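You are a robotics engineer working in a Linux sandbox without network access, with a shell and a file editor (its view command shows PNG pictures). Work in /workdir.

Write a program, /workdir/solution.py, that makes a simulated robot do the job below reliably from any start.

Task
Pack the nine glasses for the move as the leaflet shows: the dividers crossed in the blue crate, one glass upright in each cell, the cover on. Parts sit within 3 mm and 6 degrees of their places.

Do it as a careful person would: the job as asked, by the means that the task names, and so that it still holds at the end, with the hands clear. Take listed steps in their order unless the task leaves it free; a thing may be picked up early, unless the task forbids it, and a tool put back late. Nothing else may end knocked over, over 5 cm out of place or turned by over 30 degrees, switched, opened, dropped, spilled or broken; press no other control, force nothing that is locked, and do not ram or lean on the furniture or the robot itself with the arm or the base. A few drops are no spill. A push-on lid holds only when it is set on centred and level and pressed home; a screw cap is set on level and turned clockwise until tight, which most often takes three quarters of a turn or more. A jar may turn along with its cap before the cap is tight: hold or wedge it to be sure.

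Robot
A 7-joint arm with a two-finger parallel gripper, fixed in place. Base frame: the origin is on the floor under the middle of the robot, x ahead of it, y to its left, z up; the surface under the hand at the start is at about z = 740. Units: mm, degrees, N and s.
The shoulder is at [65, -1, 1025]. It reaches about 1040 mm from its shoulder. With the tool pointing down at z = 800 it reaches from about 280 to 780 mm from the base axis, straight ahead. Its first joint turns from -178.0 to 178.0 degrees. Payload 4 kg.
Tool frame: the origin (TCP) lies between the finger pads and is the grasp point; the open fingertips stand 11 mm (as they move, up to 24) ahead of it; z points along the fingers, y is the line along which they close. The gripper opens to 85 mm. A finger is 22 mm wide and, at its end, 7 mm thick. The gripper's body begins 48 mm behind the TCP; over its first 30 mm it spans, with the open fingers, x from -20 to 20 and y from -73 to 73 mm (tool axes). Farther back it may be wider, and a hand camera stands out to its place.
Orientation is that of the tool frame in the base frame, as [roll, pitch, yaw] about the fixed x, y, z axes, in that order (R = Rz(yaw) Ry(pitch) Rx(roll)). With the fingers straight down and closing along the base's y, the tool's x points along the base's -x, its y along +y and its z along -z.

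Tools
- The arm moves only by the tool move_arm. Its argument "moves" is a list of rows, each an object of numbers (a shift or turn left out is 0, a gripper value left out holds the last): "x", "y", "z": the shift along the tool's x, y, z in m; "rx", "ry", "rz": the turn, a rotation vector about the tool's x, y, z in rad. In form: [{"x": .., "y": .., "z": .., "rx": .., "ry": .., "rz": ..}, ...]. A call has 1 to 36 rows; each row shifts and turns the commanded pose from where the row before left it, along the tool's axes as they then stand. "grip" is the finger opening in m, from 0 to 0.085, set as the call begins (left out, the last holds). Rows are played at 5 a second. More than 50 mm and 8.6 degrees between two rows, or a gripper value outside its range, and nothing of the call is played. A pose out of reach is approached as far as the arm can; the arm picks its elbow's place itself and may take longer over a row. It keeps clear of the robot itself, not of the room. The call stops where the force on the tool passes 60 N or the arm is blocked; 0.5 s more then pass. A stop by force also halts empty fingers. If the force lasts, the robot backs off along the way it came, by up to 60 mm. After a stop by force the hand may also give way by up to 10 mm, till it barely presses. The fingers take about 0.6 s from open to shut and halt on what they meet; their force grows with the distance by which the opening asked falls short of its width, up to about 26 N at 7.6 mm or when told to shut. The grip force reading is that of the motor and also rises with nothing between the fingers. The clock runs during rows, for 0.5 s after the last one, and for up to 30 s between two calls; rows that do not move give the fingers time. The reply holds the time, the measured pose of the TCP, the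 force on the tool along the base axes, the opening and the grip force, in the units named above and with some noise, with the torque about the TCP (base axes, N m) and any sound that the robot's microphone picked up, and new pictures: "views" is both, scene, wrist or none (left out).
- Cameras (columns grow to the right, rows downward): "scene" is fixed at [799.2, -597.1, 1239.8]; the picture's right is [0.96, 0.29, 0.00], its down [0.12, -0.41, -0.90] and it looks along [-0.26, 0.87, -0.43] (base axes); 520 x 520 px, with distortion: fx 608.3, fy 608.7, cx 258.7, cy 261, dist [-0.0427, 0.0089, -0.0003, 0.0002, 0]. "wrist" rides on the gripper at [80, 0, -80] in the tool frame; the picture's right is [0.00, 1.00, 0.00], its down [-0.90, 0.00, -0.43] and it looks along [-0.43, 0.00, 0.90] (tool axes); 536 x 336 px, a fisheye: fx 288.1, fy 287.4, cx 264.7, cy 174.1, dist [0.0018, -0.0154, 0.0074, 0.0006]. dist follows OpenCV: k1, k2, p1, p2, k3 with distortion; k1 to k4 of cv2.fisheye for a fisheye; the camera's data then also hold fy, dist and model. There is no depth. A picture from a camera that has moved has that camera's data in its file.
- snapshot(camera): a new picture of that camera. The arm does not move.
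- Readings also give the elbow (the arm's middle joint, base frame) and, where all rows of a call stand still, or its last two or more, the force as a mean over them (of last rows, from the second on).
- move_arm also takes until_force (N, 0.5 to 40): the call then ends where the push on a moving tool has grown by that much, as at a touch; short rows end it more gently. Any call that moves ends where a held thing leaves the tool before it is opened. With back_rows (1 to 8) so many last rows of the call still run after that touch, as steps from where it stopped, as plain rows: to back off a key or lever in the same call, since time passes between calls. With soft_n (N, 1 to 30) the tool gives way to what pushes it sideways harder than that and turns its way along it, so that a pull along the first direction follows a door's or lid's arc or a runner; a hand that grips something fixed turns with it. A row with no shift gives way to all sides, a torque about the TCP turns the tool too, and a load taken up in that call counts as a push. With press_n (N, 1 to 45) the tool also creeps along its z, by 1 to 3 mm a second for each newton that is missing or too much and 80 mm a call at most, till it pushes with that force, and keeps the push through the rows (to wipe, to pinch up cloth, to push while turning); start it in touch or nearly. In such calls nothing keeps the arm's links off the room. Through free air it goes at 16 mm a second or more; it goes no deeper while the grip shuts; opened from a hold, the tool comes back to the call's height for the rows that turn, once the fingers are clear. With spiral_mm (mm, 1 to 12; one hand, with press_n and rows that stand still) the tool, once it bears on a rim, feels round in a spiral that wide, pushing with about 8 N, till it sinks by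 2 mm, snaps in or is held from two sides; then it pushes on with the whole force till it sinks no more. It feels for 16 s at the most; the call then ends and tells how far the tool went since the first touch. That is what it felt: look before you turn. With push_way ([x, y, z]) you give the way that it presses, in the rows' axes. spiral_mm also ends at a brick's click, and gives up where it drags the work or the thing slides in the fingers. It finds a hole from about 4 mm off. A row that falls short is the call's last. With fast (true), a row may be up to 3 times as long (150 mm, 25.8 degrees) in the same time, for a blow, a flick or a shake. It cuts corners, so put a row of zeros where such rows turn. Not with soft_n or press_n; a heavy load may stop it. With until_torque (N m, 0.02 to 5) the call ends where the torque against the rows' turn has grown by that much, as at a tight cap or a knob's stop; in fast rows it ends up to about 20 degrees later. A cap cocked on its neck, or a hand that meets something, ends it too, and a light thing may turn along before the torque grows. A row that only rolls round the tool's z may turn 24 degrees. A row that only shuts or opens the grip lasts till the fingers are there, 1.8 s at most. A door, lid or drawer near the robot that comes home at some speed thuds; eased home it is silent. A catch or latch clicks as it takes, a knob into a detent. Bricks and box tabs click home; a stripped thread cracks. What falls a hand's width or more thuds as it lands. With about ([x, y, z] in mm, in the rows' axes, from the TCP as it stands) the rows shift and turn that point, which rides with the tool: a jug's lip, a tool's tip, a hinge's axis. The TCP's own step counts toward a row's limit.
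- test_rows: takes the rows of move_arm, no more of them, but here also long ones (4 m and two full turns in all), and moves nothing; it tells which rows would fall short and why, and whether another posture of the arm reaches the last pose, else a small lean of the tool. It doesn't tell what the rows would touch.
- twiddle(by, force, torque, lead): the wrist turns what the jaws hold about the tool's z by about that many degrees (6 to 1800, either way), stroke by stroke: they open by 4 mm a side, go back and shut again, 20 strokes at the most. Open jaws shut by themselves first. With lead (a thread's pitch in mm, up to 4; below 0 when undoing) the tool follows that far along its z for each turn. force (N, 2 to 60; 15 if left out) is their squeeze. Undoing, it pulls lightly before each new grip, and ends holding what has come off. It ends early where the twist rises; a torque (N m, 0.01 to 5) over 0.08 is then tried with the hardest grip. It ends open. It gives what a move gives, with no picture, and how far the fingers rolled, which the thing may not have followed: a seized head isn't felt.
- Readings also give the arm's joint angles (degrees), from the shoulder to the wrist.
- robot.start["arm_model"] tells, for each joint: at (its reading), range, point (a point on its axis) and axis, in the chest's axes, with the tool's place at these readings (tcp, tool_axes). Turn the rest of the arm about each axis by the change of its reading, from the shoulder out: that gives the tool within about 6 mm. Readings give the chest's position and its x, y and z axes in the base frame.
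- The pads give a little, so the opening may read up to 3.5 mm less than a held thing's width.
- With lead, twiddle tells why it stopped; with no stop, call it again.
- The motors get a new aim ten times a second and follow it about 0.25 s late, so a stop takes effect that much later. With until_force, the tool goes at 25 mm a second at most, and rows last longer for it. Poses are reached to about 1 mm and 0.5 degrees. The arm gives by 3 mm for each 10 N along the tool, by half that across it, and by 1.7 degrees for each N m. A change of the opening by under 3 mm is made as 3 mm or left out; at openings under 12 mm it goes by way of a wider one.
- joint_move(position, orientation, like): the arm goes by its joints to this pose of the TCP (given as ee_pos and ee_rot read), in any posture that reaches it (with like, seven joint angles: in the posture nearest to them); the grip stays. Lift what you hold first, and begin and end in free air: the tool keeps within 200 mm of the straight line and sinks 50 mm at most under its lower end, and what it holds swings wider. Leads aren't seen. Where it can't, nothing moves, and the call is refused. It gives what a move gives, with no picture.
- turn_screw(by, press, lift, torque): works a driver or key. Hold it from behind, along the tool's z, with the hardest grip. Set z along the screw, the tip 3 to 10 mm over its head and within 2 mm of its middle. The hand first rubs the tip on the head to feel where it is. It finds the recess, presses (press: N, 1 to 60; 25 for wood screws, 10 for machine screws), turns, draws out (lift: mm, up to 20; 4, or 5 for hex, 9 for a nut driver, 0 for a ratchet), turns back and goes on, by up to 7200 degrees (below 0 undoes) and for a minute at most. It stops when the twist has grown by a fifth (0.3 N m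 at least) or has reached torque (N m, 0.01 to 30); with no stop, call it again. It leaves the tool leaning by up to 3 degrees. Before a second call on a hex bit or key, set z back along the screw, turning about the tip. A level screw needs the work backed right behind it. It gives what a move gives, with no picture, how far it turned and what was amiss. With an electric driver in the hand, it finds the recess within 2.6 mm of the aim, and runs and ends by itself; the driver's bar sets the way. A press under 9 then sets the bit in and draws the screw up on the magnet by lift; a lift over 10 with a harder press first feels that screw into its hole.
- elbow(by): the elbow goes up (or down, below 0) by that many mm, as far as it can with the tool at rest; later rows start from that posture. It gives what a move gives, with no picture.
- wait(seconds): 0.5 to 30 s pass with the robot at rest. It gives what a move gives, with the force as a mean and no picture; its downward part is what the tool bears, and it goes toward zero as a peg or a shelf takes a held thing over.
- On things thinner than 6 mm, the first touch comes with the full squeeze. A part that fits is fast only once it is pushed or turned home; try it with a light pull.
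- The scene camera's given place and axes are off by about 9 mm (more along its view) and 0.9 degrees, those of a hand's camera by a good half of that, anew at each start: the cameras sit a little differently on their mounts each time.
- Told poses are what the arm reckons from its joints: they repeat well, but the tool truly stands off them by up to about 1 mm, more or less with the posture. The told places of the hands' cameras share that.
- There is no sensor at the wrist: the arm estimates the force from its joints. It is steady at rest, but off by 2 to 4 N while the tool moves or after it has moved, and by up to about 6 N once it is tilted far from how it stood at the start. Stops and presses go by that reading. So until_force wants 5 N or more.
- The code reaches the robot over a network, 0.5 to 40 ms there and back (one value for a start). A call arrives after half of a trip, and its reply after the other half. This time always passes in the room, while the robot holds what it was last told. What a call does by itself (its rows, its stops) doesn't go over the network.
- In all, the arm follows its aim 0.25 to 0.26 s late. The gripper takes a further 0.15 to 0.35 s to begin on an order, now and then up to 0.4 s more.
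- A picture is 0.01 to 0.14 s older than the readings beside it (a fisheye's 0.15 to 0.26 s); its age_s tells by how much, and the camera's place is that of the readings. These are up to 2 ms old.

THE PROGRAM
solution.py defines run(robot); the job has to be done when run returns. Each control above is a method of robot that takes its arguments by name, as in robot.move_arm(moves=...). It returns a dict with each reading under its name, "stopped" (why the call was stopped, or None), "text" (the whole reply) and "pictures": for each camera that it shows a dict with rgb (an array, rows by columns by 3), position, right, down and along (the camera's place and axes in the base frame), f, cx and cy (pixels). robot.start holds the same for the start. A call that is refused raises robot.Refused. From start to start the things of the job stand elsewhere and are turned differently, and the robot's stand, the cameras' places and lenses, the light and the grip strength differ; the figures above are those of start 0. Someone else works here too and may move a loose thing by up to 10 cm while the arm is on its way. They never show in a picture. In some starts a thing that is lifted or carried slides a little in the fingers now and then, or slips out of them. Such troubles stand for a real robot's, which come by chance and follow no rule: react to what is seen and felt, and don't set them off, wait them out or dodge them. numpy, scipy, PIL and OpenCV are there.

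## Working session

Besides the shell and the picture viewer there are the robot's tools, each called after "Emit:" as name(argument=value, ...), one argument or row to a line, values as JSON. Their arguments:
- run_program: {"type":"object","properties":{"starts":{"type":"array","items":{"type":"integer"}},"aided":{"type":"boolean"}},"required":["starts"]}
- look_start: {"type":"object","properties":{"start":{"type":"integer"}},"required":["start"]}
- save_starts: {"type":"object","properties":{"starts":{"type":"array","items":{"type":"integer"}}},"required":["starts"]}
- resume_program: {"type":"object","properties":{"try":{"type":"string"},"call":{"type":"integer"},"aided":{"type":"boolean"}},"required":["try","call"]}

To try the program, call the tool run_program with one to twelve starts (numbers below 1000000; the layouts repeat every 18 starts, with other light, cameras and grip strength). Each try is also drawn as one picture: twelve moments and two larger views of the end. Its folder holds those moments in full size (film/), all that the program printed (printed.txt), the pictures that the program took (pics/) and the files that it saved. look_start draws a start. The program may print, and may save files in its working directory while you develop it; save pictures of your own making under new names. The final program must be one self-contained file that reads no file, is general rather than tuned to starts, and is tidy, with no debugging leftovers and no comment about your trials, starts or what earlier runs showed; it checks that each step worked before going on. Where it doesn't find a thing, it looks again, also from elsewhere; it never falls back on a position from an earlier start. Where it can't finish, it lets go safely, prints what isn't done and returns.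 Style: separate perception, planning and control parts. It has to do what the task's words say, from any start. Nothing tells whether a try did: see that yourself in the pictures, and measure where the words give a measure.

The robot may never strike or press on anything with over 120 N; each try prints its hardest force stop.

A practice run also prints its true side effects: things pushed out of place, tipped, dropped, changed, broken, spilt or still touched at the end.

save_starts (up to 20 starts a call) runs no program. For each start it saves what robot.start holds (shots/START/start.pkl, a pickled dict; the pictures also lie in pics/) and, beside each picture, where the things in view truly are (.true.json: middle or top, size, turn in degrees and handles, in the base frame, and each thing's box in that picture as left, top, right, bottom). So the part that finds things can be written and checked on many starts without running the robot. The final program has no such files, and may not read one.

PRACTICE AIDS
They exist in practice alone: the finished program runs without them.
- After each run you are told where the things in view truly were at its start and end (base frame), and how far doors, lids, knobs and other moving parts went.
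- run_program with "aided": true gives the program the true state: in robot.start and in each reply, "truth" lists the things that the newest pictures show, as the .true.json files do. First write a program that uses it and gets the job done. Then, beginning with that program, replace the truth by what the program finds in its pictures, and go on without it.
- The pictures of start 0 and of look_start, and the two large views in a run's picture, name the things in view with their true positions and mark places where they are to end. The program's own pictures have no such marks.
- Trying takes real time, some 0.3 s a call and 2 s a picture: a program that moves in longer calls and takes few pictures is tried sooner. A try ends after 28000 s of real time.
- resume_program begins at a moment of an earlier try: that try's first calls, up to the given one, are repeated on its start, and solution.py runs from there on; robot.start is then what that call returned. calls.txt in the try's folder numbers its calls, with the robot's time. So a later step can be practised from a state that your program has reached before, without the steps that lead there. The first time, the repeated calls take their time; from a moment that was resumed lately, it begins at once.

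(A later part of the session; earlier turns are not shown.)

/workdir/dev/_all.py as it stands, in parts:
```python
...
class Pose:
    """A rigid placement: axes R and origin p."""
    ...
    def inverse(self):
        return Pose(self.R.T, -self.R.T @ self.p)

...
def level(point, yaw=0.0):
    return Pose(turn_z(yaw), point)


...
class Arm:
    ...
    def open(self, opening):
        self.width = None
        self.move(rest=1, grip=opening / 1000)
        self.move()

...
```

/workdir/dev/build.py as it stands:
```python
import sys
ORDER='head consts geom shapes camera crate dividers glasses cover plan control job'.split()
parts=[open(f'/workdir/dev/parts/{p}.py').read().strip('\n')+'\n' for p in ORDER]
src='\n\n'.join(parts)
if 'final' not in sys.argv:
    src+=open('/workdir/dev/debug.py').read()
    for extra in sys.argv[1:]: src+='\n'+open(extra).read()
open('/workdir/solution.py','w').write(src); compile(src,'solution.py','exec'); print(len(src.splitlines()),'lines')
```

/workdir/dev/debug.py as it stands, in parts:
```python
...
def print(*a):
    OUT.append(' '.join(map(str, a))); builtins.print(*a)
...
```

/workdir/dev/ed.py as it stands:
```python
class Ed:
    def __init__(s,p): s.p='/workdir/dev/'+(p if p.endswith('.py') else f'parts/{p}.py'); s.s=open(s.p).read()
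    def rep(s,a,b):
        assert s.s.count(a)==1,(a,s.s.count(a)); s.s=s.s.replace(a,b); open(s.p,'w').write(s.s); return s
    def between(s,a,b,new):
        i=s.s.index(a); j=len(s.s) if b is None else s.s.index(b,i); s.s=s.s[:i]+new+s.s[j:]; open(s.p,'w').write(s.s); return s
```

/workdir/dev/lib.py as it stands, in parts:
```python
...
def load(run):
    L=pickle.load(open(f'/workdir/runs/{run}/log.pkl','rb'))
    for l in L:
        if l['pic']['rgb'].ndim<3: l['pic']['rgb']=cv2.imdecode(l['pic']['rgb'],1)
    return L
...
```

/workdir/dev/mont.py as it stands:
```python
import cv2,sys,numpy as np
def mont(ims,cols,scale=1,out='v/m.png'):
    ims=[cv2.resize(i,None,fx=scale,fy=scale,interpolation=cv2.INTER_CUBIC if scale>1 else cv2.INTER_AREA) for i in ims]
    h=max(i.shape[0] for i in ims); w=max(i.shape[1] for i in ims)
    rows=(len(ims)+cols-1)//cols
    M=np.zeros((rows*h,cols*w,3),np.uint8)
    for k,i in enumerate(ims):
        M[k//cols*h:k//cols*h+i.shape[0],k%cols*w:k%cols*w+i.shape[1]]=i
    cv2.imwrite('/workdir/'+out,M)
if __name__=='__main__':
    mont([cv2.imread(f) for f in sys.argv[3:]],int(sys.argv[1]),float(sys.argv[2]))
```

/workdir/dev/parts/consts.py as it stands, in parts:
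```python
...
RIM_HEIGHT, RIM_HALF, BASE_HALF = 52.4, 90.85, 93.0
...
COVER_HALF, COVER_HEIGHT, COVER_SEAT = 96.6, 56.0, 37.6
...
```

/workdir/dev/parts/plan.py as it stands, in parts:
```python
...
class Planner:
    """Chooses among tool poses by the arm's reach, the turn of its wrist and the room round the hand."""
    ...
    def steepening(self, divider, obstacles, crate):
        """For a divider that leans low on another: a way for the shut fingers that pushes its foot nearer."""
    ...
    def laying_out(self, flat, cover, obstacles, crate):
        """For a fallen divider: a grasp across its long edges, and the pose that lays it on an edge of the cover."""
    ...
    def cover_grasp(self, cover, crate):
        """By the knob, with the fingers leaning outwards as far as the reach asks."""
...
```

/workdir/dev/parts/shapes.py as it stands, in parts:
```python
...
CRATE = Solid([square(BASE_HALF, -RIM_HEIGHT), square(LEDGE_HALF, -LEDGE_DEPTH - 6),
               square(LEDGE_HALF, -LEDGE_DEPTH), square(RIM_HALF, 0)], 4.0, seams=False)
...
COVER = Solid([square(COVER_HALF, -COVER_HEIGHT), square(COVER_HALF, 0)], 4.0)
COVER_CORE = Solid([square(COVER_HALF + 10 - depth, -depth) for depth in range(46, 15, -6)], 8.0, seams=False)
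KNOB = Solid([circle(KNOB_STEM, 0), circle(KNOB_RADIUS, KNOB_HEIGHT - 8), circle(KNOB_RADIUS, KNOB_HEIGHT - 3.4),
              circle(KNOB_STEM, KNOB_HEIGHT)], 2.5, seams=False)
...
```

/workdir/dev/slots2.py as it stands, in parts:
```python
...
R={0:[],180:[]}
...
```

Emit:
run_program(
  starts=[92,94],
  aided=true,
)

```text
start 92: the program ran to its end; ended at 849 s after 453 calls; force stops 0; side effects: glass divider on the floor; picture: runs/038_start92/film.png
truly, at the start (base frame, mm): card divider middle [610.0, 104.0, 777.0], turned 45.0 degrees; card divider middle [632.0, 82.0, 777.0], turned 45.0 degrees; card divider middle [654.0, 60.0, 777.0], turned 45.0 degrees; card divider middle [676.0, 38.0, 777.0], turned 45.0 degrees; juice glass middle [191.0, 361.0, 791.0], turned -45.0 degrees; juice glass middle [243.0, 405.0, 791.0], turned -32.0 degrees; juice glass middle [254.0, 613.0, 764.0], turned -137.0 degrees; juice glass middle [248.0, 288.0, 791.0], turned 132.0 degrees; juice glass middle [310.0, 361.0, 791.0], turned -45.0 degrees; juice glass middle [369.0, 420.0, 791.0], turned -45.0 degrees; juice glass middle [217.0, 574.0, 764.0], turned 37.0 degrees; juice glass middle [122.0, 491.0, 764.0], turned 40.0 degrees; juice glass middle [428.0, 361.0, 791.0], turned -45.0 degrees; crate cover middle [718.0, -117.0, 794.0], turned -147.0 degrees
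truly, at the end (base frame, mm): card divider middle [530.0, 226.0, 782.0], turned -45.0 degrees; card divider middle [489.0, 184.0, 782.0], turned -45.0 degrees; card divider middle [530.0, 183.0, 782.0], turned 45.0 degrees; card divider middle [402.0, -553.0, 2.0], turned 38.0 degrees; juice glass middle [191.0, 361.0, 791.0], turned -45.0 degrees; juice glass middle [243.0, 404.0, 791.0], turned -32.0 degrees; juice glass middle [254.0, 613.0, 764.0], turned -137.0 degrees; juice glass middle [248.0, 288.0, 791.0], turned 132.0 degrees; juice glass middle [310.0, 361.0, 791.0], turned -45.0 degrees; juice glass middle [369.0, 420.0, 791.0], turned -45.0 degrees; juice glass middle [217.0, 574.0, 764.0], turned 37.0 degrees; juice glass middle [122.0, 491.0, 764.0], turned 40.0 degrees; juice glass middle [428.0, 361.0, 791.0], turned -45.0 degrees; crate cover middle [728.0, -148.0, 793.0], turned -150.0 degrees; black work board middle [534.0, 180.0, 754.0], turned -45.0 degrees; glass crate middle [509.0, 205.0, 779.0], turned -45.0 degrees
DROP 4 1
divider 4: injected drop
  found [([261.0, 0.0, -22.0], 57, False)] truth []
  found [([293.0, -8.0, -43.0], 69, True)] truth [([292.0, -7.0, -43.0], 27.0, 71)]
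  found [([325.0, 85.0, -51.0], 89, False)] truth [([324.0, 86.0, -51.0], 24.0, 90)]
divider 4: the cover has moved
  found [([327.0, 85.0, -50.0], 88, True)] truth [([326.0, 86.0, -51.0], 24.0, 90)]
  found [([380.0, -184.0, 3.0], 85, False)] truth [([380.0, -184.0, 3.0], -61.0, 88)]
divider 4: the part does not go all the way down
  found [] truth [([458.0, -613.0, -803.0], 38.0, 90)]
divider 4: no divider that can be taken is in sight
  found [] truth [([459.0, -612.0, -803.0], 38.0, 90)]
divider 4: no divider that can be taken is in sight
  found [] truth [([460.0, -612.0, -803.0], 38.0, 90)]
divider 4: no divider that can be taken is in sight
  found [] truth [([460.0, -612.0, -803.0], 38.0, 90)]
divider 4: no divider that can be taken is in sight
  found [] truth [([459.0, -612.0, -803.0], 38.0, 90)]
divider 4: no divider that can be taken is in sight
  found [] truth [([460.0, -611.0, -803.0], 38.0, 90)]
divider 4: no divider that can be taken is in sight
  found [] truth [([458.0, -612.0, -803.0], 38.0, 90)]
divider 4: no divider that can be taken is in sight
Not done: divider 4, glass 1, glass 2, glass 3, glass 4, glass 5, glass 6, glass 7, glass 8, glass 9, checking the cells, the cover
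elbow [-310. -588.  391.] time 849.4 j7 139.3 pics 154

start 94: the program ran to its end; ended at 560 s after 320 calls; force stops 0; side effects: none; picture: runs/038_start94/film.png
truly, at the start (base frame, mm): card divider middle [539.0, 175.0, 777.0], turned 45.0 degrees; card divider middle [561.0, 153.0, 777.0], turned 45.0 degrees; card divider middle [583.0, 131.0, 777.0], turned 45.0 degrees; card divider middle [605.0, 109.0, 777.0], turned 45.0 degrees; juice glass middle [95.0, 480.0, 791.0], turned -55.0 degrees; juice glass middle [216.0, 513.0, 791.0], turned -31.0 degrees; juice glass middle [181.0, 678.0, 764.0], turned 41.0 degrees; juice glass middle [180.0, 372.0, 791.0], turned -45.0 degrees; juice glass middle [239.0, 431.0, 791.0], turned -45.0 degrees; juice glass middle [298.0, 491.0, 791.0], turned -45.0 degrees; juice glass middle [230.0, 287.0, 791.0], turned -102.0 degrees; juice glass middle [274.0, 220.0, 791.0], turned -133.0 degrees; juice glass middle [358.0, 431.0, 791.0], turned -45.0 degrees; crate cover middle [745.0, 20.0, 794.0], turned 54.0 degrees; glass crate middle [438.0, 276.0, 779.0], turned -45.0 degrees; black work board middle [463.0, 251.0, 754.0], turned -45.0 degrees
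truly, at the end (base frame, mm): card divider middle [459.0, 297.0, 782.0], turned -45.0 degrees; card divider middle [417.0, 255.0, 782.0], turned -45.0 degrees; card divider middle [459.0, 255.0, 782.0], turned 45.0 degrees; card divider middle [416.0, 297.0, 782.0], turned 45.0 degrees; juice glass middle [95.0, 480.0, 791.0], turned -55.0 degrees; juice glass middle [216.0, 513.0, 791.0], turned -31.0 degrees; juice glass middle [181.0, 678.0, 764.0], turned 41.0 degrees; juice glass middle [180.0, 372.0, 791.0], turned -45.0 degrees; juice glass middle [239.0, 431.0, 791.0], turned -45.0 degrees; juice glass middle [298.0, 491.0, 791.0], turned -45.0 degrees; juice glass middle [230.0, 287.0, 791.0], turned -102.0 degrees; juice glass middle [274.0, 220.0, 791.0], turned -133.0 degrees; juice glass middle [358.0, 431.0, 791.0], turned -45.0 degrees; crate cover middle [745.0, 20.0, 794.0], turned 54.0 degrees; glass crate middle [438.0, 276.0, 779.0], turned -45.0 degrees; black work board middle [463.0, 251.0, 754.0], turned -45.0 degrees
divider 2: the part slipped out of the fingers
  found [([147.0, -0.0, -34.0], 90, False)] truth [([148.0, -1.0, -34.0], 45.0, 90)]
  found [([305.0, 21.0, 8.0], 89, True)] truth [([305.0, 22.0, 8.0], 53.0, 90)]
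DROP 4 1
divider 4: injected drop
  found [([270.0, -0.0, -42.0], 68, True)] truth [([271.0, -1.0, -41.0], 48.0, 71)]
  found [([293.0, -116.0, -35.0], 47, True)] truth [([288.0, -118.0, -50.0], 53.0, 90)]
divider 4: the divider has moved
  found [([290.0, -117.0, -50.0], 89, False)] truth [([291.0, -117.0, -50.0], 53.0, 90)]
  found [([411.0, -55.0, 7.0], 88, True)] truth [([411.0, -55.0, 8.0], -37.0, 90)]
dividers [([-1.0, 29.0, -22.0], -45.0, 0), ([-1.0, -30.0, -22.0], -45.0, 0), ([29.0, -1.0, -22.0], 45.0, 180), ([-31.0, -1.0, -22.0], 45.0, 180)]
Not done: glass 1
elbow [-259. -589.  358.] time 559.7 j7 132.9 pics 81
```

```bash
cd /workdir/dev; sed -n 55,150p ../runs/038_start92/out.txt | grep -v "look_down\|SLOW" | cut -c1-220 | sed -e 's/set_divider.fetch_divider.advance_divider.//'; cat parts/cover.py; cat > t.py <<'E'
from lib import *
L=load('038_start92')
ids=[i for i,l in enumerate(L) if 'push_div' in l['tag'] or 'lay_out' in l['tag'] or 'scoop' in l['tag']]
print([(i,L[i]['tag'][-50:]) for i in ids])
for i in ids:
    c=Pose(*L[i]['crate']).inverse()
    print(i,[(c(t['centre']).round(),t['yaw'],t['tilt']) for t in L[i]['truth'] if 'cover' in t['name']])
mont([np.ascontiguousarray(L[i]['pic']['rgb'][...,::-1]) for i in ids[:9]],3,0.8)
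E
python t.py
```

```text
divider 4: injected drop
    #31 call 128 set_divider/divider_in/look/go 
    #32 call 130 set_divider/divider_in/look/go 
      top 0.02 [0.  2.6 9. ] 0.2
  found [([261.0, 0.0, -22.0], 57, False)] truth []
    #38 call 142 push_divider/approach_divider/go 
    call 144 t=252.3 push_divider/surround p=[669.7, 51.1, 790.5] F=[-0.2, -0.1, -0.1] op=0.0 stop=None 
    call 145 t=254.7 push_divider p=[692.6, 24.4, 789.3] F=[1.2, 2.6, 1.1] op=0.0 stop=None 
  found [([293.0, -8.0, -43.0], 69, True)] truth [([292.0, -7.0, -43.0], 27.0, 71)]
    #44 call 159 push_divider/approach_divider/go 
    call 161 t=293.8 push_divider/surround p=[618.8, -53.0, 779.1] F=[0.8, -1.1, 1.2] op=0.0 stop=None 
    call 162 t=298.9 push_divider p=[715.9, -3.6, 778.9] F=[0.3, -0.8, 0.2] op=0.0 stop=None 
  found [([325.0, 85.0, -51.0], 89, False)] truth [([324.0, 86.0, -51.0], 24.0, 90)]
    #50 call 176 lay_out_divider/surround_flat/approach_divider/go 
      fit 0.92 [the divider has moved] in crate [324.9  85.1 -51.9] up [ 0.2 57.3] - truth [ 0.  -0.9 -1.4] tilt 90
    call 181 t=339.7 lay_out_divider/surround_flat/surround p=[795.6, 32.9, 773.6] F=[-0.4, 0.2, 3.0] op=58.5 stop=None 
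    #51 call 186 lay_out_divider 
      fit 0.09 [the cover has moved] in crate [398.9 -88.5   4.3] up [-0.1 -0.1] - truth [ 3.9  2.9 14.8] tilt 6
divider 4: the cover has moved
    call 188 t=355.2 let_go p=[796.1, 32.7, 775.2] F=[0.6, 0.0, 1.1] op=49.9 stop=stopped in row 15: the force on the tool changed by as much  
    #53 call 197 set_divider/divider_in/look/go 
    #54 call 199 set_divider/divider_in/look/go 
      top 0.02 [ 0.  -3.4 -1. ] 3.0
  found [([327.0, 85.0, -50.0], 88, True)] truth [([326.0, 86.0, -51.0], 24.0, 90)]
    #60 call 211 lay_out_divider/surround_flat/approach_divider/go 
      fit 0.93 [the divider has moved] in crate [327.1  85.4 -51.7] up [  0.2 -57.3] - truth [ 0.4 -1.2 -1.2] tilt 90
    call 214 t=399.9 lay_out_divider/surround_flat/surround p=[797.7, 32.2, 773.9] F=[1.6, -1.6, 3.3] op=58.5 stop=None 
    #61 call 219 lay_out_divider 
      fit 0.63 [the cover has moved] in crate [404.3 -95.8   3.5] up [2.2 5. ] - truth [-0.1 -2.9 15. ] tilt 5
    call 224 t=414.5 lay_out_divider/lower p=[647.5, -191.2, 828.9] F=[1.5, 0.0, 2.6] op=49.9 stop=stopped in row 6: the force on the tool changed by as much a 
  found [([380.0, -184.0, 3.0], 85, False)] truth [([380.0, -184.0, 3.0], -61.0, 88)]
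    #67 call 241 scoop_divider/surround_flat/approach_divider/go 
      fit 0.63 [the divider has moved] in crate [ 380.8 -183.5    2.1] up [-4.5 57.1] - truth [ 0.3 -0.3 -1.4] tilt 88
    call 246 t=455.8 scoop_divider/surround_flat/surround p=[645.1, -212.4, 832.6] F=[0.8, 1.2, 0.8] op=66.3 stop=None 
    call 255 t=470.0 scoop_divider p=[676.5, -193.0, 872.6] F=[1.2, -0.8, 0.3] op=3.9 stop=stopped in row 9: the force on the tool changed by as much a 
    call 259 t=474.8 scoop_divider/surround p=[677.0, -193.1, 850.3] F=[-0.1, 1.5, -0.2] op=17.9 stop=None 
    #68 call 264 set_divider/align 
      fit 0.72 [the part does not sit ] in crate [-29.3   4.8  36.8] up [-0.1  0. ] - truth [1.5 0.5 1.3] tilt 175
    #69 call 269 set_divider/align 
      fit 0.73 [the part does not sit ] in crate [-29.7  -0.3  37.3] up [-0.1  0. ] - truth [1.4 0.5 0.8] tilt 175
    call 274 t=494.1 set_divider/lower p=[493.9, 231.2, 842.0] F=[2.2, -1.7, -0.8] op=3.9 stop=stopped in row 7: the force on the tool changed by as much a 
    call 277 t=498.1 set_divider/lower p=[494.2, 232.2, 831.0] F=[1.4, -0.7, -2.0] op=3.9 stop=stopped in row 6: the force on the tool changed by as much a 
divider 4: the part does not go all the way down
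    call 281 t=507.6 let_go p=[677.7, -193.0, 857.4] F=[2.1, 1.0, 0.9] op=3.9 stop=stopped in row 12: the force on the tool changed by as much  
    #71 call 289 set_divider/divider_in/look/go 
    #72 call 291 set_divider/divider_in/look/go 
      top 0.03 [ 0.  -3.1 -3.4] 4.3
# --------------------------------------------------------------------------------------
# Perception: the cover
# --------------------------------------------------------------------------------------

def fit_cover(views, guess, slack, reaches):
    return Fit(views, [(COVER, "light"), (KNOB, "blue")], guess, slack, reaches)


def near_crate(point, crate):
    """Whether a cover with its middle at this point may touch the crate."""
    return np.abs(crate.inverse()(point)[:2]).max() < LEDGE_HALF + 1.5 * COVER_HALF


def find_knobs(views, crate):
    """The places where the top of the cover's blue knob may be, the likeliest first."""
    board, step = crate.p[2] - RIM_HEIGHT, 3.0
    masks = [(view.share("blue") > 0.25).astype(np.float32) for view in views]
    radius = np.hypot(*np.meshgrid(*[np.arange(-15, 16) * step] * 2))
    knob, around = radius < KNOB_RADIUS - 2, (radius > KNOB_RADIUS + 12) & (radius < 45)
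    spots = []
    for rise in range(0, 90, 17):
        points = grid(crate.at_height(board + COVER_HEIGHT + KNOB_HEIGHT - 4 + rise), 690, 400, step)
        blue = agreed([view.read(mask, points) for view, mask in zip(views, masks)])
        score = cv2.filter2D(blue, -1, knob / knob.sum() - 2 * around / around.sum())
        spots.append((score.max(), points.reshape(-1, 3)[score.argmax()]))
    return [point for score, point in sorted(spots, key=lambda spot: -spot[0]) if score > 0.5]


def find_cover(views, crate):
    """The middle of the cover's top face and its axes; it lies level, or else leans on the crate."""
    for knob in find_knobs(views, crate):
        near = sorted(views, key=lambda view: np.linalg.norm(view.project(knob) - view.centre))[:2]
        axis, fits = unit(np.cross(UP, knob - crate.p)), []
        for tilt, yaw in product((0, 12, 24) if near_crate(knob, crate) else (0,), range(0, 90, 10)):
            guess = Pose(turn_by(tilt * axis), knob) @ level((4 - KNOB_HEIGHT) * UP, yaw)
            fits.append(fit_cover(near, guess, (8, 8, 8, 3 + tilt / 4, 3 + tilt / 4, 8), (10, 5, 2)))
        fit = max(fits, key=lambda fit: fit.match)
        if fit.match > 0.5:
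            return fit.pose
    return None


def fit_held_cover(views, guess):
    return Fit(views, [(COVER, "light")], guess, (3, 3, 3, 3, 3, 3), (14, 6, 2))
[(38, 'r/advance_divider/push_divider/approach_divider/go'), (44, 'r/advance_divider/push_divider/approach_divider/go'), (50, '/lay_out_divider/surround_flat/approach_divider/go'), (51, 'ider/fetch_divider/advance_divider/lay_out_divider'), (60, '/lay_out_divider/surround_flat/approach_divider/go'), (61, 'ider/fetch_divider/advance_divider/lay_out_divider'), (67, 'er/scoop_divider/surround_flat/approach_divider/go')]
38 [(array([374., -81., -11.]), -147.0, 0)]
44 [(array([395., -90., -11.]), -152.0, 0)]
50 [(array([395., -90., -11.]), -152.0, 0)]
51 [(array([398., -93., -11.]), -152.0, 6)]
60 [(array([399., -93., -11.]), -152.0, 6)]
61 [(array([402., -94., -12.]), -151.0, 5)]
67 [(array([402., -94., -12.]), -151.0, 5)]
```

View /workdir/v/m.png

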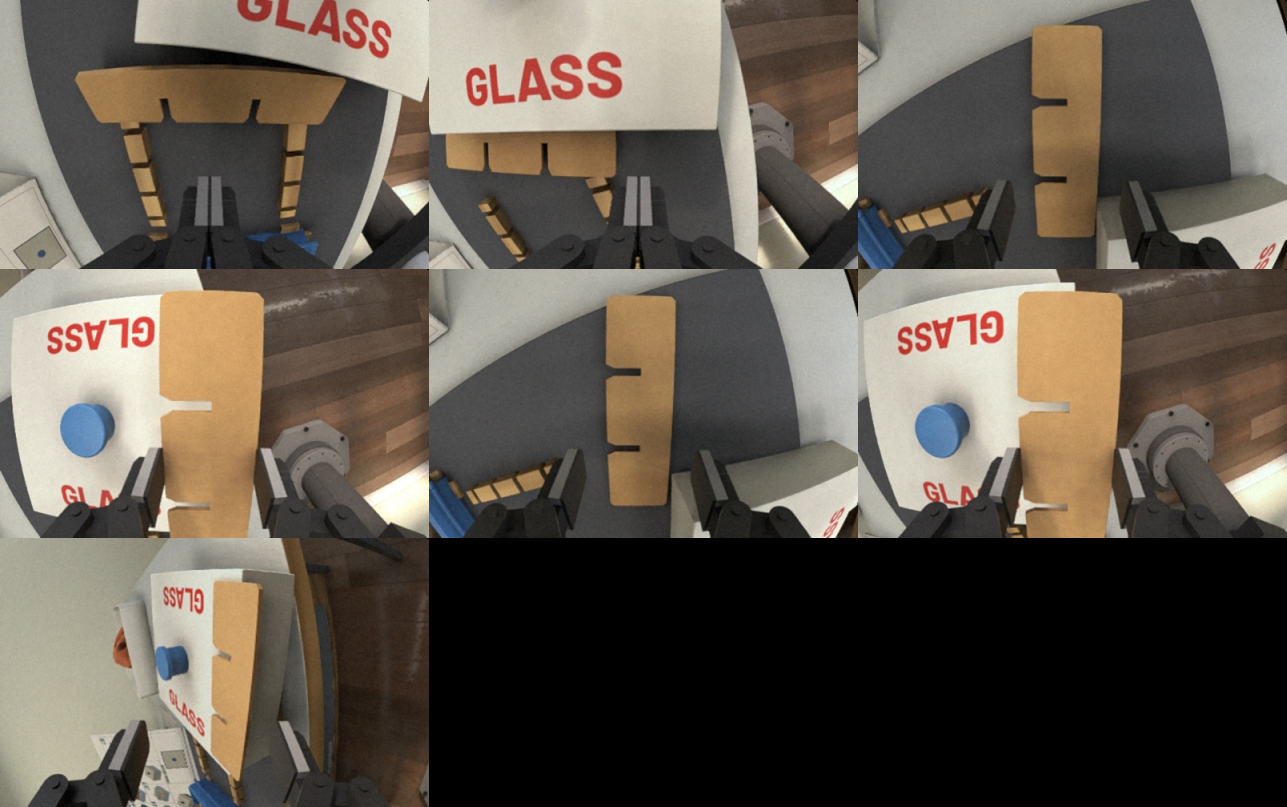

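```bash
cd /workdir/dev; cat > e1.py <<'E'
from ed import Ed
p=Ed('plan')
p.rep('def steepening(self, divider, obstacles, crate):','def steepening(self, divider, cover, obstacles, crate):')
p.rep('''        if not 0.5 < divider.R[2, 2] < 0.9 or foot[2] < crate.p[2] - RIM_HEIGHT + 9:
''','''        on_cover = np.abs(cover.inverse()(foot + run)[:2]).max() < COVER_HALF + 25
        if on_cover or not 0.5 < divider.R[2, 2] < 0.9 or foot[2] < crate.p[2] - RIM_HEIGHT + 9:
''')
j=Ed('job')
j.rep('self.planner.steepening(divider, *around)','self.planner.steepening(divider, self.cover, *around)')
E
python e1.py; python build.py inj3b.py
```

```text
1889 lines
```

Emit:
run_program(
  starts=[92,96,97,99],
  aided=true,
)

```text
start 92: the program ran to its end; ended at 678 s after 345 calls; force stops 0; side effects: none; picture: runs/039_start92/film.png
truly, at the start (base frame, mm): card divider middle [610.0, 104.0, 777.0], turned 45.0 degrees; card divider middle [632.0, 82.0, 777.0], turned 45.0 degrees; card divider middle [654.0, 60.0, 777.0], turned 45.0 degrees; card divider middle [676.0, 38.0, 777.0], turned 45.0 degrees; juice glass middle [191.0, 361.0, 791.0], turned -45.0 degrees; juice glass middle [243.0, 405.0, 791.0], turned -32.0 degrees; juice glass middle [254.0, 613.0, 764.0], turned -137.0 degrees; juice glass middle [248.0, 288.0, 791.0], turned 132.0 degrees; juice glass middle [310.0, 361.0, 791.0], turned -45.0 degrees; juice glass middle [369.0, 420.0, 791.0], turned -45.0 degrees; juice glass middle [217.0, 574.0, 764.0], turned 37.0 degrees; juice glass middle [122.0, 491.0, 764.0], turned 40.0 degrees; juice glass middle [428.0, 361.0, 791.0], turned -45.0 degrees; crate cover middle [718.0, -117.0, 794.0], turned -147.0 degrees
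truly, at the end (base frame, mm): card divider middle [530.0, 227.0, 782.0], turned -45.0 degrees; card divider middle [488.0, 185.0, 782.0], turned -45.0 degrees; card divider middle [530.0, 184.0, 782.0], turned 45.0 degrees; card divider middle [706.0, 25.0, 764.0], turned 36.0 degrees; juice glass middle [191.0, 361.0, 791.0], turned -45.0 degrees; juice glass middle [243.0, 405.0, 791.0], turned -32.0 degrees; juice glass middle [254.0, 613.0, 764.0], turned -137.0 degrees; juice glass middle [248.0, 288.0, 791.0], turned 132.0 degrees; juice glass middle [310.0, 361.0, 791.0], turned -45.0 degrees; juice glass middle [369.0, 420.0, 791.0], turned -45.0 degrees; juice glass middle [217.0, 574.0, 764.0], turned 37.0 degrees; juice glass middle [122.0, 491.0, 764.0], turned 40.0 degrees; juice glass middle [428.0, 361.0, 791.0], turned -45.0 degrees; crate cover middle [719.0, -117.0, 794.0], turned -147.0 degrees; black work board middle [534.0, 180.0, 754.0], turned -45.0 degrees; glass crate middle [509.0, 206.0, 779.0], turned -45.0 degrees
DROP 4 1
divider 4: injected drop
  found [([263.0, -1.0, -39.0], 71, True)] truth [([262.0, -1.0, -40.0], 37.0, 72)]
  found [([266.0, 11.0, -40.0], 77, True)] truth [([266.0, 11.0, -41.0], 36.0, 79)]
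  found [([266.0, 11.0, -40.0], 77, True)] truth [([266.0, 11.0, -41.0], 36.0, 79)]
  found [([266.0, 11.0, -40.0], 77, False)] truth [([266.0, 11.0, -41.0], 36.0, 79)]
  found [([266.0, 11.0, -41.0], 77, True)] truth [([266.0, 11.0, -41.0], 36.0, 79)]
  found [([266.0, 11.0, -40.0], 77, True)] truth [([266.0, 11.0, -41.0], 36.0, 79)]
divider 4: the divider does not come to stand
  found [([266.0, 11.0, -41.0], 77, True)] truth [([266.0, 11.0, -41.0], 36.0, 79)]
  found [([266.0, 11.0, -41.0], 77, True)] truth [([266.0, 11.0, -41.0], 36.0, 80)]
  found [([266.0, 10.0, -40.0], 77, True)] truth [([266.0, 11.0, -41.0], 36.0, 80)]
  found [([267.0, 11.0, -41.0], 78, True)] truth [([266.0, 11.0, -41.0], 36.0, 80)]
  found [([266.0, 11.0, -41.0], 78, True)] truth [([266.0, 11.0, -41.0], 36.0, 80)]
  found [([266.0, 11.0, -41.0], 78, True)] truth [([266.0, 11.0, -41.0], 36.0, 80)]
divider 4: the divider does not come to stand
  found [([266.0, 12.0, -41.0], 78, True)] truth [([265.0, 12.0, -41.0], 36.0, 80)]
Not done: divider 4, glass 1, glass 2, glass 3, glass 4, glass 5, glass 6, glass 7, glass 8, glass 9, checking the cells, the cover
elbow [-309. -516.  398.] time 677.7 j7 139.4 pics 108

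start 96: the program ran to its end; ended at 436 s after 264 calls; force stops 0; side effects: none; picture: runs/039_start96/film.png
truly, at the start (base frame, mm): card divider middle [610.0, 175.0, 777.0], turned 45.0 degrees; card divider middle [632.0, 153.0, 777.0], turned 45.0 degrees; card divider middle [654.0, 131.0, 777.0], turned 45.0 degrees; card divider middle [676.0, 109.0, 777.0], turned 45.0 degrees; juice glass middle [158.0, 474.0, 791.0], turned 165.0 degrees; juice glass middle [250.0, 491.0, 791.0], turned -45.0 degrees; juice glass middle [310.0, 550.0, 791.0], turned -45.0 degrees; juice glass middle [209.0, 397.0, 791.0], turned 170.0 degrees; juice glass middle [310.0, 431.0, 791.0], turned -45.0 degrees; juice glass middle [369.0, 491.0, 791.0], turned -45.0 degrees; juice glass middle [355.0, 347.0, 791.0], turned -100.0 degrees; juice glass middle [191.0, 629.0, 764.0], turned -141.0 degrees; juice glass middle [428.0, 431.0, 791.0], turned -45.0 degrees; crate cover middle [764.0, -48.0, 794.0], turned 80.0 degrees; glass crate middle [509.0, 276.0, 779.0], turned -45.0 degrees; black work board middle [534.0, 251.0, 754.0], turned -45.0 degrees
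truly, at the end (base frame, mm): card divider middle [530.0, 296.0, 782.0], turned -45.0 degrees; card divider middle [487.0, 254.0, 782.0], turned -45.0 degrees; card divider middle [529.0, 254.0, 782.0], turned 45.0 degrees; card divider middle [488.0, 296.0, 782.0], turned 45.0 degrees; juice glass middle [158.0, 474.0, 791.0], turned 165.0 degrees; juice glass middle [250.0, 491.0, 791.0], turned -45.0 degrees; juice glass middle [310.0, 550.0, 791.0], turned -45.0 degrees; juice glass middle [209.0, 397.0, 791.0], turned 170.0 degrees; juice glass middle [310.0, 431.0, 791.0], turned -45.0 degrees; juice glass middle [369.0, 491.0, 791.0], turned -45.0 degrees; juice glass middle [355.0, 347.0, 791.0], turned -100.0 degrees; juice glass middle [191.0, 629.0, 764.0], turned -141.0 degrees; juice glass middle [428.0, 431.0, 791.0], turned -45.0 degrees; crate cover middle [770.0, -55.0, 794.0], turned 79.0 degrees; glass crate middle [509.0, 276.0, 779.0], turned -45.0 degrees; black work board middle [534.0, 251.0, 754.0], turned -45.0 degrees
DROP 4 1
divider 4: injected drop
  found [([252.0, 1.0, -22.0], 51, False)] truth []
divider 4: the divider has moved
  found [([258.0, 0.0, -32.0], 83, True)] truth [([258.0, 2.0, -33.0], 45.0, 97)]
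  found [([467.0, -126.0, 7.0], 88, True)] truth [([468.0, -126.0, 7.0], 169.0, 90)]
  found [([321.0, -71.0, 7.0], 89, False)] truth [([322.0, -70.0, 7.0], -101.0, 90)]
dividers [([1.0, 30.0, -23.0], -45.0, 0), ([0.0, -30.0, -23.0], -45.0, 0), ([30.0, -0.0, -23.0], 45.0, 180), ([-29.0, 1.0, -23.0], 45.0, 180)]
Not done: glass 1
elbow [-226. -523.  389.] time 436.1 j7 142.0 pics 66

start 97: the program ran to its end; ended at 575 s after 306 calls; force stops 0; side effects: none; picture: runs/039_start97/film.png
truly, at the start (base frame, mm): card divider middle [575.0, 210.0, 777.0], turned 45.0 degrees; card divider middle [597.0, 188.0, 777.0], turned 45.0 degrees; card divider middle [619.0, 166.0, 777.0], turned 45.0 degrees; card divider middle [641.0, 144.0, 777.0], turned 45.0 degrees; juice glass middle [167.0, 452.0, 791.0], turned -126.0 degrees; juice glass middle [122.0, 514.0, 791.0], turned 62.0 degrees; juice glass middle [276.0, 663.0, 791.0], turned -57.0 degrees; juice glass middle [242.0, 386.0, 791.0], turned -35.0 degrees; juice glass middle [274.0, 467.0, 791.0], turned -45.0 degrees; juice glass middle [334.0, 526.0, 791.0], turned -45.0 degrees; juice glass middle [386.0, 188.0, 791.0], turned -60.0 degrees; juice glass middle [108.0, 618.0, 764.0], turned -136.0 degrees; juice glass middle [328.0, 407.0, 791.0], turned -146.0 degrees; crate cover middle [745.0, 7.0, 794.0], turned -49.0 degrees; glass crate middle [474.0, 311.0, 779.0], turned -45.0 degrees
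truly, at the end (base frame, mm): card divider middle [495.0, 333.0, 782.0], turned -45.0 degrees; card divider middle [453.0, 290.0, 782.0], turned -45.0 degrees; card divider middle [495.0, 290.0, 782.0], turned 45.0 degrees; card divider middle [453.0, 333.0, 782.0], turned 45.0 degrees; juice glass middle [168.0, 452.0, 791.0], turned -126.0 degrees; juice glass middle [122.0, 514.0, 791.0], turned 62.0 degrees; juice glass middle [276.0, 663.0, 791.0], turned -57.0 degrees; juice glass middle [242.0, 386.0, 791.0], turned -35.0 degrees; juice glass middle [274.0, 467.0, 791.0], turned -45.0 degrees; juice glass middle [334.0, 526.0, 791.0], turned -45.0 degrees; juice glass middle [386.0, 188.0, 791.0], turned -60.0 degrees; juice glass middle [108.0, 618.0, 764.0], turned -136.0 degrees; juice glass middle [328.0, 407.0, 791.0], turned -146.0 degrees; crate cover middle [745.0, 7.0, 794.0], turned -49.0 degrees; glass crate middle [474.0, 312.0, 779.0], turned -45.0 degrees; black work board middle [498.0, 286.0, 754.0], turned -45.0 degrees
DROP 4 1
divider 4: injected drop
  found [([273.0, -2.0, -50.0], 88, True)] truth [([273.0, -2.0, -51.0], 45.0, 90)]
  found [([273.0, 7.0, -50.0], 89, False)] truth [([274.0, 7.0, -51.0], 45.0, 90)]
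  found [([273.0, 12.0, -50.0], 89, False)] truth [([273.0, 11.0, -51.0], 45.0, 90)]
  found [([273.0, 12.0, -50.0], 89, False)] truth [([273.0, 12.0, -51.0], 45.0, 90)]
  found [([273.0, 20.0, -50.0], 90, False)] truth [([273.0, 19.0, -51.0], 46.0, 90)]
  found [([278.0, 120.0, -50.0], 90, True)] truth [([280.0, 119.0, -51.0], 42.0, 90)]
divider 4: the divider does not come to stand
  found [([279.0, 119.0, -50.0], 89, False)] truth [([281.0, 119.0, -51.0], 42.0, 90)]
  found [([399.0, -116.0, 7.0], 89, True)] truth [([399.0, -117.0, 7.0], -48.0, 90)]
dividers [([-0.0, 29.0, -23.0], -45.0, 0), ([1.0, -31.0, -23.0], -45.0, 0), ([30.0, -1.0, -23.0], 45.0, 180), ([-30.0, -0.0, -23.0], 45.0, 180)]
Not done: glass 1
elbow [-243. -651.  390.] time 575.3 j7 131.7 pics 86

start 99: the program ran to its end; ended at 759 s after 383 calls; force stops 0; side effects: none; picture: runs/039_start99/film.png
truly, at the start (base frame, mm): card divider middle [646.0, 69.0, 777.0], turned 45.0 degrees; card divider middle [667.0, 47.0, 777.0], turned 45.0 degrees; card divider middle [689.0, 25.0, 777.0], turned 45.0 degrees; card divider middle [711.0, 3.0, 777.0], turned 45.0 degrees; juice glass middle [223.0, 296.0, 791.0], turned 74.0 degrees; juice glass middle [286.0, 385.0, 791.0], turned -45.0 degrees; juice glass middle [345.0, 444.0, 791.0], turned -45.0 degrees; juice glass middle [299.0, 233.0, 791.0], turned 95.0 degrees; juice glass middle [380.0, 304.0, 791.0], turned 156.0 degrees; juice glass middle [404.0, 385.0, 791.0], turned -45.0 degrees; juice glass middle [128.0, 433.0, 764.0], turned 12.0 degrees; juice glass middle [361.0, 131.0, 791.0], turned -70.0 degrees; juice glass middle [609.0, 303.0, 791.0], turned 139.0 degrees; crate cover middle [836.0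, -82.0, 794.0], turned 123.0 degrees; glass crate middle [544.0, 170.0, 779.0], turned -45.0 degrees; black work board middle [569.0, 145.0, 754.0], turned -45.0 degrees
truly, at the end (base frame, mm): card divider middle [565.0, 191.0, 782.0], turned -45.0 degrees; card divider middle [523.0, 149.0, 782.0], turned -45.0 degrees; card divider middle [565.0, 148.0, 782.0], turned 45.0 degrees; card divider middle [767.0, 8.0, 754.0], turned 38.0 degrees; juice glass middle [223.0, 296.0, 791.0], turned 74.0 degrees; juice glass middle [286.0, 385.0, 791.0], turned -45.0 degrees; juice glass middle [345.0, 444.0, 791.0], turned -45.0 degrees; juice glass middle [299.0, 233.0, 791.0], turned 95.0 degrees; juice glass middle [380.0, 304.0, 791.0], turned 156.0 degrees; juice glass middle [404.0, 385.0, 791.0], turned -45.0 degrees; juice glass middle [128.0, 433.0, 764.0], turned 12.0 degrees; juice glass middle [361.0, 131.0, 791.0], turned -70.0 degrees; juice glass middle [609.0, 304.0, 791.0], turned 139.0 degrees; crate cover middle [844.0, -89.0, 794.0], turned 127.0 degrees; black work board middle [569.0, 145.0, 754.0], turned -45.0 degrees; glass crate middle [544.0, 170.0, 779.0], turned -45.0 degrees
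DROP 4 1
divider 4: injected drop
  found [([254.0, -1.0, -17.0], 41, False)] truth [([254.0, -2.0, -17.0], 41.0, 140)]
divider 4: the divider has moved
  found [([264.0, -2.0, -27.0], 70, False)] truth []
divider 4: the divider has moved
  found [([264.0, -1.0, -40.0], 68, True)] truth [([265.0, -2.0, -41.0], 41.0, 70)]
  found [([261.0, -2.0, -40.0], 65, True)] truth [([262.0, -3.0, -41.0], 45.0, 66)]
  found [([268.0, 43.0, -39.0], 58, False)] truth [([272.0, 42.0, -51.0], 38.0, 90)]
divider 4: the divider has moved
  found [([268.0, 43.0, -39.0], 56, False)] truth [([272.0, 42.0, -51.0], 38.0, 90)]
divider 4: the divider has moved
  found [([268.0, 43.0, -42.0], 57, False)] truth [([272.0, 42.0, -51.0], 38.0, 90)]
divider 4: the divider has moved
  found [([269.0, 43.0, -39.0], 61, False)] truth [([272.0, 42.0, -51.0], 38.0, 90)]
divider 4: the divider has moved
  found [([272.0, 42.0, -51.0], 88, False)] truth [([272.0, 43.0, -51.0], 38.0, 90)]
  found [([272.0, 42.0, -50.0], 88, False)] truth [([272.0, 43.0, -51.0], 38.0, 90)]
  found [([272.0, 42.0, -50.0], 88, False)] truth [([272.0, 43.0, -51.0], 38.0, 90)]
  found [([272.0, 42.0, -51.0], 88, False)] truth [([272.0, 43.0, -51.0], 38.0, 90)]
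  found [([272.0, 42.0, -51.0], 88, False)] truth [([272.0, 43.0, -51.0], 38.0, 90)]
Not done: divider 4, glass 1, glass 2, glass 3, glass 4, glass 5, glass 6, glass 7, glass 8, glass 9, checking the cells, the cover
elbow [-261. -549.  306.] time 758.5 j7 121.5 pics 135
```

```bash
cd /workdir/dev; cat > t.py <<'E'
from lib import *
import re
for run in ('039_start92','039_start97','039_start99'):
    L=load(run); c=Pose(*L[-1]['crate']).inverse(); print(run); n=0
    for line in open(f'/workdir/runs/{run}/out.txt'):
        if m:=re.search(r'call (\d+) t=\S+ \S*/(\w+_divider\S*) p=(\[.*?\]) F=(\[.*?\]) op=\S+ stop=(.{4,18})',line):
            if any(w in m[2] for w in ('push','drag','right','lay_out')) and n<12: n+=1; print('  ',m[1],m[2],c(eval(m[3])).round(),m[5])
        elif 'found' in line and n<12: print(line.strip()[:110])
    print([ (i,round(Pose(l['R'],l['p']).heading+45),np.linalg.norm(Pose(l['R'],l['p']).lean).round()) for i,l in enumerate(L) if 'push_div' in l['tag']][:6])
E
python t.py
```

```text
039_start92
found [([263.0, -1.0, -39.0], 71, True)] truth [([262.0, -1.0, -40.0], 37.0, 72)]
   145 push_divider/surround [ 243. -103.  -27.] None 
   146 push_divider [245. -86. -26.] stopped in row 6: 
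found [([266.0, 11.0, -40.0], 77, True)] truth [([266.0, 11.0, -41.0], 36.0, 79)]
   165 push_divider/surround [243. -91. -26.] None 
   166 push_divider [244. -86. -26.] stopped in row 4: 
found [([266.0, 11.0, -40.0], 77, True)] truth [([266.0, 11.0, -41.0], 36.0, 79)]
   182 push_divider/surround [244. -92. -27.] None 
   183 push_divider [245. -86. -26.] stopped in row 4: 
found [([266.0, 11.0, -40.0], 77, False)] truth [([266.0, 11.0, -41.0], 36.0, 79)]
   202 push_divider/surround [244. -91. -27.] None 
   203 push_divider [245. -86. -26.] stopped in row 4: 
found [([266.0, 11.0, -41.0], 77, True)] truth [([266.0, 11.0, -41.0], 36.0, 79)]
   222 push_divider/surround [245. -92. -27.] None 
   223 push_divider [247. -86. -26.] stopped in row 4: 
found [([266.0, 11.0, -40.0], 77, True)] truth [([266.0, 11.0, -41.0], 36.0, 79)]
found [([266.0, 11.0, -41.0], 77, True)] truth [([266.0, 11.0, -41.0], 36.0, 79)]
   251 push_divider/surround [245. -91. -26.] None 
   252 push_divider [245. -86. -27.] stopped in row 4: 
[(38, -8, np.float64(12.0)), (44, -9, np.float64(12.0)), (50, -9, np.float64(12.0)), (56, -9, np.float64(12.0)), (62, -8, np.float64(12.0)), (74, -9, np.float64(12.0))]
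039_start97
found [([273.0, -2.0, -50.0], 88, True)] truth [([273.0, -2.0, -51.0], 45.0, 90)]
   145 push_divider/surround [ 272. -107.  -26.] None 
   146 push_divider [272. -80. -25.] stopped in row 8: 
found [([273.0, 7.0, -50.0], 89, False)] truth [([274.0, 7.0, -51.0], 45.0, 90)]
   162 push_divider/surround [273. -98. -27.] None 
   163 push_divider [273. -75. -25.] stopped in row 7: 
found [([273.0, 12.0, -50.0], 89, False)] truth [([273.0, 11.0, -51.0], 45.0, 90)]
   179 push_divider/surround [273. -93. -26.] None 
   180 push_divider [273. -66. -24.] stopped in row 8: 
found [([273.0, 12.0, -50.0], 89, False)] truth [([273.0, 12.0, -51.0], 45.0, 90)]
   196 push_divider/surround [274. -93. -26.] None 
   197 push_divider [273. -46. -25.] stopped in row 12:
found [([273.0, 20.0, -50.0], 90, False)] truth [([273.0, 19.0, -51.0], 46.0, 90)]
   213 push_divider/surround [272. -85. -26.] None 
   214 push_divider [270.  25. -27.] None 
found [([278.0, 120.0, -50.0], 90, True)] truth [([280.0, 119.0, -51.0], 42.0, 90)]
found [([279.0, 119.0, -50.0], 89, False)] truth [([281.0, 119.0, -51.0], 42.0, 90)]
   243 lay_out_divider/surround_flat/surround [280. 116. -31.] None 
   253 lay_out_divider/lower [ 396. -116.   28.] stopped in row 6: 
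[(38, 0, np.float64(0.0)), (44, 0, np.float64(0.0)), (50, 1, np.float64(0.0)), (56, 1, np.float64(0.0)), (62, 1, np.float64(6.0))]
039_start99
found [([254.0, -1.0, -17.0], 41, False)] truth [([254.0, -2.0, -17.0], 41.0, 140)]
   163 drag_divider [254.  -1.   0.] None 
found [([264.0, -2.0, -27.0], 70, False)] truth []
   186 drag_divider [265.  -1. -10.] None 
found [([264.0, -1.0, -40.0], 68, True)] truth [([265.0, -2.0, -41.0], 41.0, 70)]
   209 drag_divider [262.  -0.  -9.] stopped in row 10:
found [([261.0, -2.0, -40.0], 65, True)] truth [([262.0, -3.0, -41.0], 45.0, 66)]
   226 push_divider/surround [ 259. -105.  -27.] None 
   227 push_divider [259. -43. -24.] stopped in row 15:
found [([268.0, 43.0, -39.0], 58, False)] truth [([272.0, 42.0, -51.0], 38.0, 90)]
   242 drag_divider [267.  43. -23.] None 
found [([268.0, 43.0, -39.0], 56, False)] truth [([272.0, 42.0, -51.0], 38.0, 90)]
   263 drag_divider [266.  44. -23.] None 
found [([268.0, 43.0, -42.0], 57, False)] truth [([272.0, 42.0, -51.0], 38.0, 90)]
   284 drag_divider [267.  44. -24.] None 
found [([269.0, 43.0, -39.0], 61, False)] truth [([272.0, 42.0, -51.0], 38.0, 90)]
   305 drag_divider [268.  44. -22.] None 
found [([272.0, 42.0, -51.0], 88, False)] truth [([272.0, 43.0, -51.0], 38.0, 90)]
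   326 drag_divider [269.  43. -24.] stopped in row 11:
found [([272.0, 42.0, -50.0], 88, False)] truth [([272.0, 43.0, -51.0], 38.0, 90)]
   342 drag_divider [269.  43. -24.] stopped in row 11:
found [([272.0, 42.0, -50.0], 88, False)] truth [([272.0, 43.0, -51.0], 38.0, 90)]
   358 drag_divider [270.  44. -24.] stopped in row 11:
[(71, 0, np.float64(6.0))]
```

```bash
cd /workdir/dev; cat > t_room.py <<'E'
from lib import *
import json,time
starts={}
for d in sorted(glob.glob('/workdir/shots/*'),key=lambda p:int(p.split('/')[-1])):
    k=int(d.split('/')[-1])
    if k%18 in starts: continue
    T={}
    for f in glob.glob(d+'/pics/*.true.json'):
        J=json.load(open(f)); J=J if isinstance(J,list) else J.get('things',J)
        for t in J: T[t['name']]=t
    if 'glass crate' in T and 'crate cover' in T: starts[k%18]=(k,T,pickle.load(open(d+'/start.pkl','rb')))
print(len(starts))
Z=COVER_HEIGHT-RIM_HEIGHT
SP=[(u,v) for u in (360,400,438) for v in (0,-60)]
for lay,(k,T,S) in sorted(starts.items()):
    P=Planner(S); c=T['glass crate']['centre']; crate=level([c[0],c[1],804.5],-45)
    cv=T['crate cover']; nat=level([*cv['centre'][:2],808],cv['yaw'])
    row=[]
    for name,(u,z) in (('gap',(273,-50.4)),('rail',(190,-34))):
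        flat=crate@level([u,0,z],90)
        def ok(cover):
            obs=np.concatenate([crate(CRATE.points),cover(COVER.points),cover(COVER_CORE.points),cover(KNOB.points)])
            return int(P.laying_out(flat,cover,obs,crate) is not None)
        row.append(f"{name} nat {ok(nat)} "+''.join(str(ok(crate@level([*s,Z]))) for s in SP))
    print(lay,k,c[:2],crate.inverse()(nat.p)[:2].round(),row,[int(P.cover_grasp(crate@level([*s,Z]),crate) is not None) for s in SP[4:]])
E
time python t_room.py
```

```text
17
1 1 [615.0, 241.0] [395. -35.] ['gap nat 0 000000', 'rail nat 0 000000'] [1, 1]
2 2 [509.0, 205.0] [375. -80.] ['gap nat 0 100001', 'rail nat 1 111101'] [1, 1]
3 93 [544.0, 170.0] [404. -27.] ['gap nat 0 000000', 'rail nat 1 010000'] [1, 1]
4 4 [438.0, 276.0] [398.  36.] ['gap nat 0 100011', 'rail nat 1 111111'] [1, 1]
5 5 [403.0, 311.0] [393.   4.] ['gap nat 0 100011', 'rail nat 1 111111'] [1, 1]
6 6 [509.0, 276.0] [409. -49.] ['gap nat 0 100001', 'rail nat 1 111101'] [1, 1]
7 7 [474.0, 311.0] [407. -23.] ['gap nat 0 100011', 'rail nat 1 111111'] [1, 1]
8 80 [509.0, 205.0] [426. -69.] ['gap nat 0 100001', 'rail nat 1 111101'] [1, 1]
9 9 [544.0, 170.0] [385.  28.] ['gap nat 0 000000', 'rail nat 0 010000'] [1, 1]
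10 10 [509.0, 205.0] [385.  -8.] ['gap nat 0 100001', 'rail nat 1 111101'] [1, 1]
11 11 [580.0, 276.0] [407. -43.] ['gap nat 0 000000', 'rail nat 0 010000'] [1, 1]
12 12 [544.0, 170.0] [429.  36.] ['gap nat 0 000000', 'rail nat 0 010000'] [1, 1]
13 13 [509.0, 347.0] [414. -33.] ['gap nat 0 100001', 'rail nat 1 111101'] [1, 1]
14 14 [615.0, 241.0] [390. -42.] ['gap nat 0 000000', 'rail nat 0 000000'] [1, 1]
15 15 [474.0, 241.0] [379.  24.] ['gap nat 0 100011', 'rail nat 1 111111'] [1, 1]
16 16 [474.0, 241.0] [422.  36.] ['gap nat 0 100011', 'rail nat 1 111111'] [1, 1]
17 17 [403.0, 311.0] [439. -47.] ['gap nat 1 100011', 'rail nat 1 111111'] [1, 1]
real	2m20.441s
user	1m47.148s
sys	0m33.438s
```

```bash
cd /workdir/dev; sed -i -e 's/^SP=.*/SP=[(360,-60),(360,-90),(360,-115),(438,-65),(425,-65)]/' -e 's/^for lay,(k,T,S) in sorted(starts.items()):/for lay,(k,T,S) in [(l,starts[l]) for l in (1,3,9,11,14,2,13)]:/' -e "s/(('gap',(273,-50.4)),('rail',(190,-34)))/(('gap',(273,-50.4)),('rail',(150,-34)),('rail',(225,-34)))/" t_room.py; time python t_room.py
```

```text
17
1 1 [615.0, 241.0] [395. -35.] ['gap nat 0 00000', 'rail nat 0 00100', 'rail nat 0 00000'] [1]
3 93 [544.0, 170.0] [404. -27.] ['gap nat 0 00000', 'rail nat 1 11100', 'rail nat 1 00100'] [1]
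9 9 [544.0, 170.0] [385.  28.] ['gap nat 0 00000', 'rail nat 0 11100', 'rail nat 0 00100'] [1]
11 11 [580.0, 276.0] [407. -43.] ['gap nat 0 00000', 'rail nat 0 11100', 'rail nat 0 00000'] [1]
14 14 [615.0, 241.0] [390. -42.] ['gap nat 0 00000', 'rail nat 0 00100', 'rail nat 0 00000'] [1]
2 2 [509.0, 205.0] [375. -80.] ['gap nat 0 00110', 'rail nat 1 11111', 'rail nat 1 00111'] [1]
13 13 [509.0, 347.0] [414. -33.] ['gap nat 0 00010', 'rail nat 1 11111', 'rail nat 1 00111'] [1]
real	0m55.775s
user	0m42.804s
sys	0m13.122s
```

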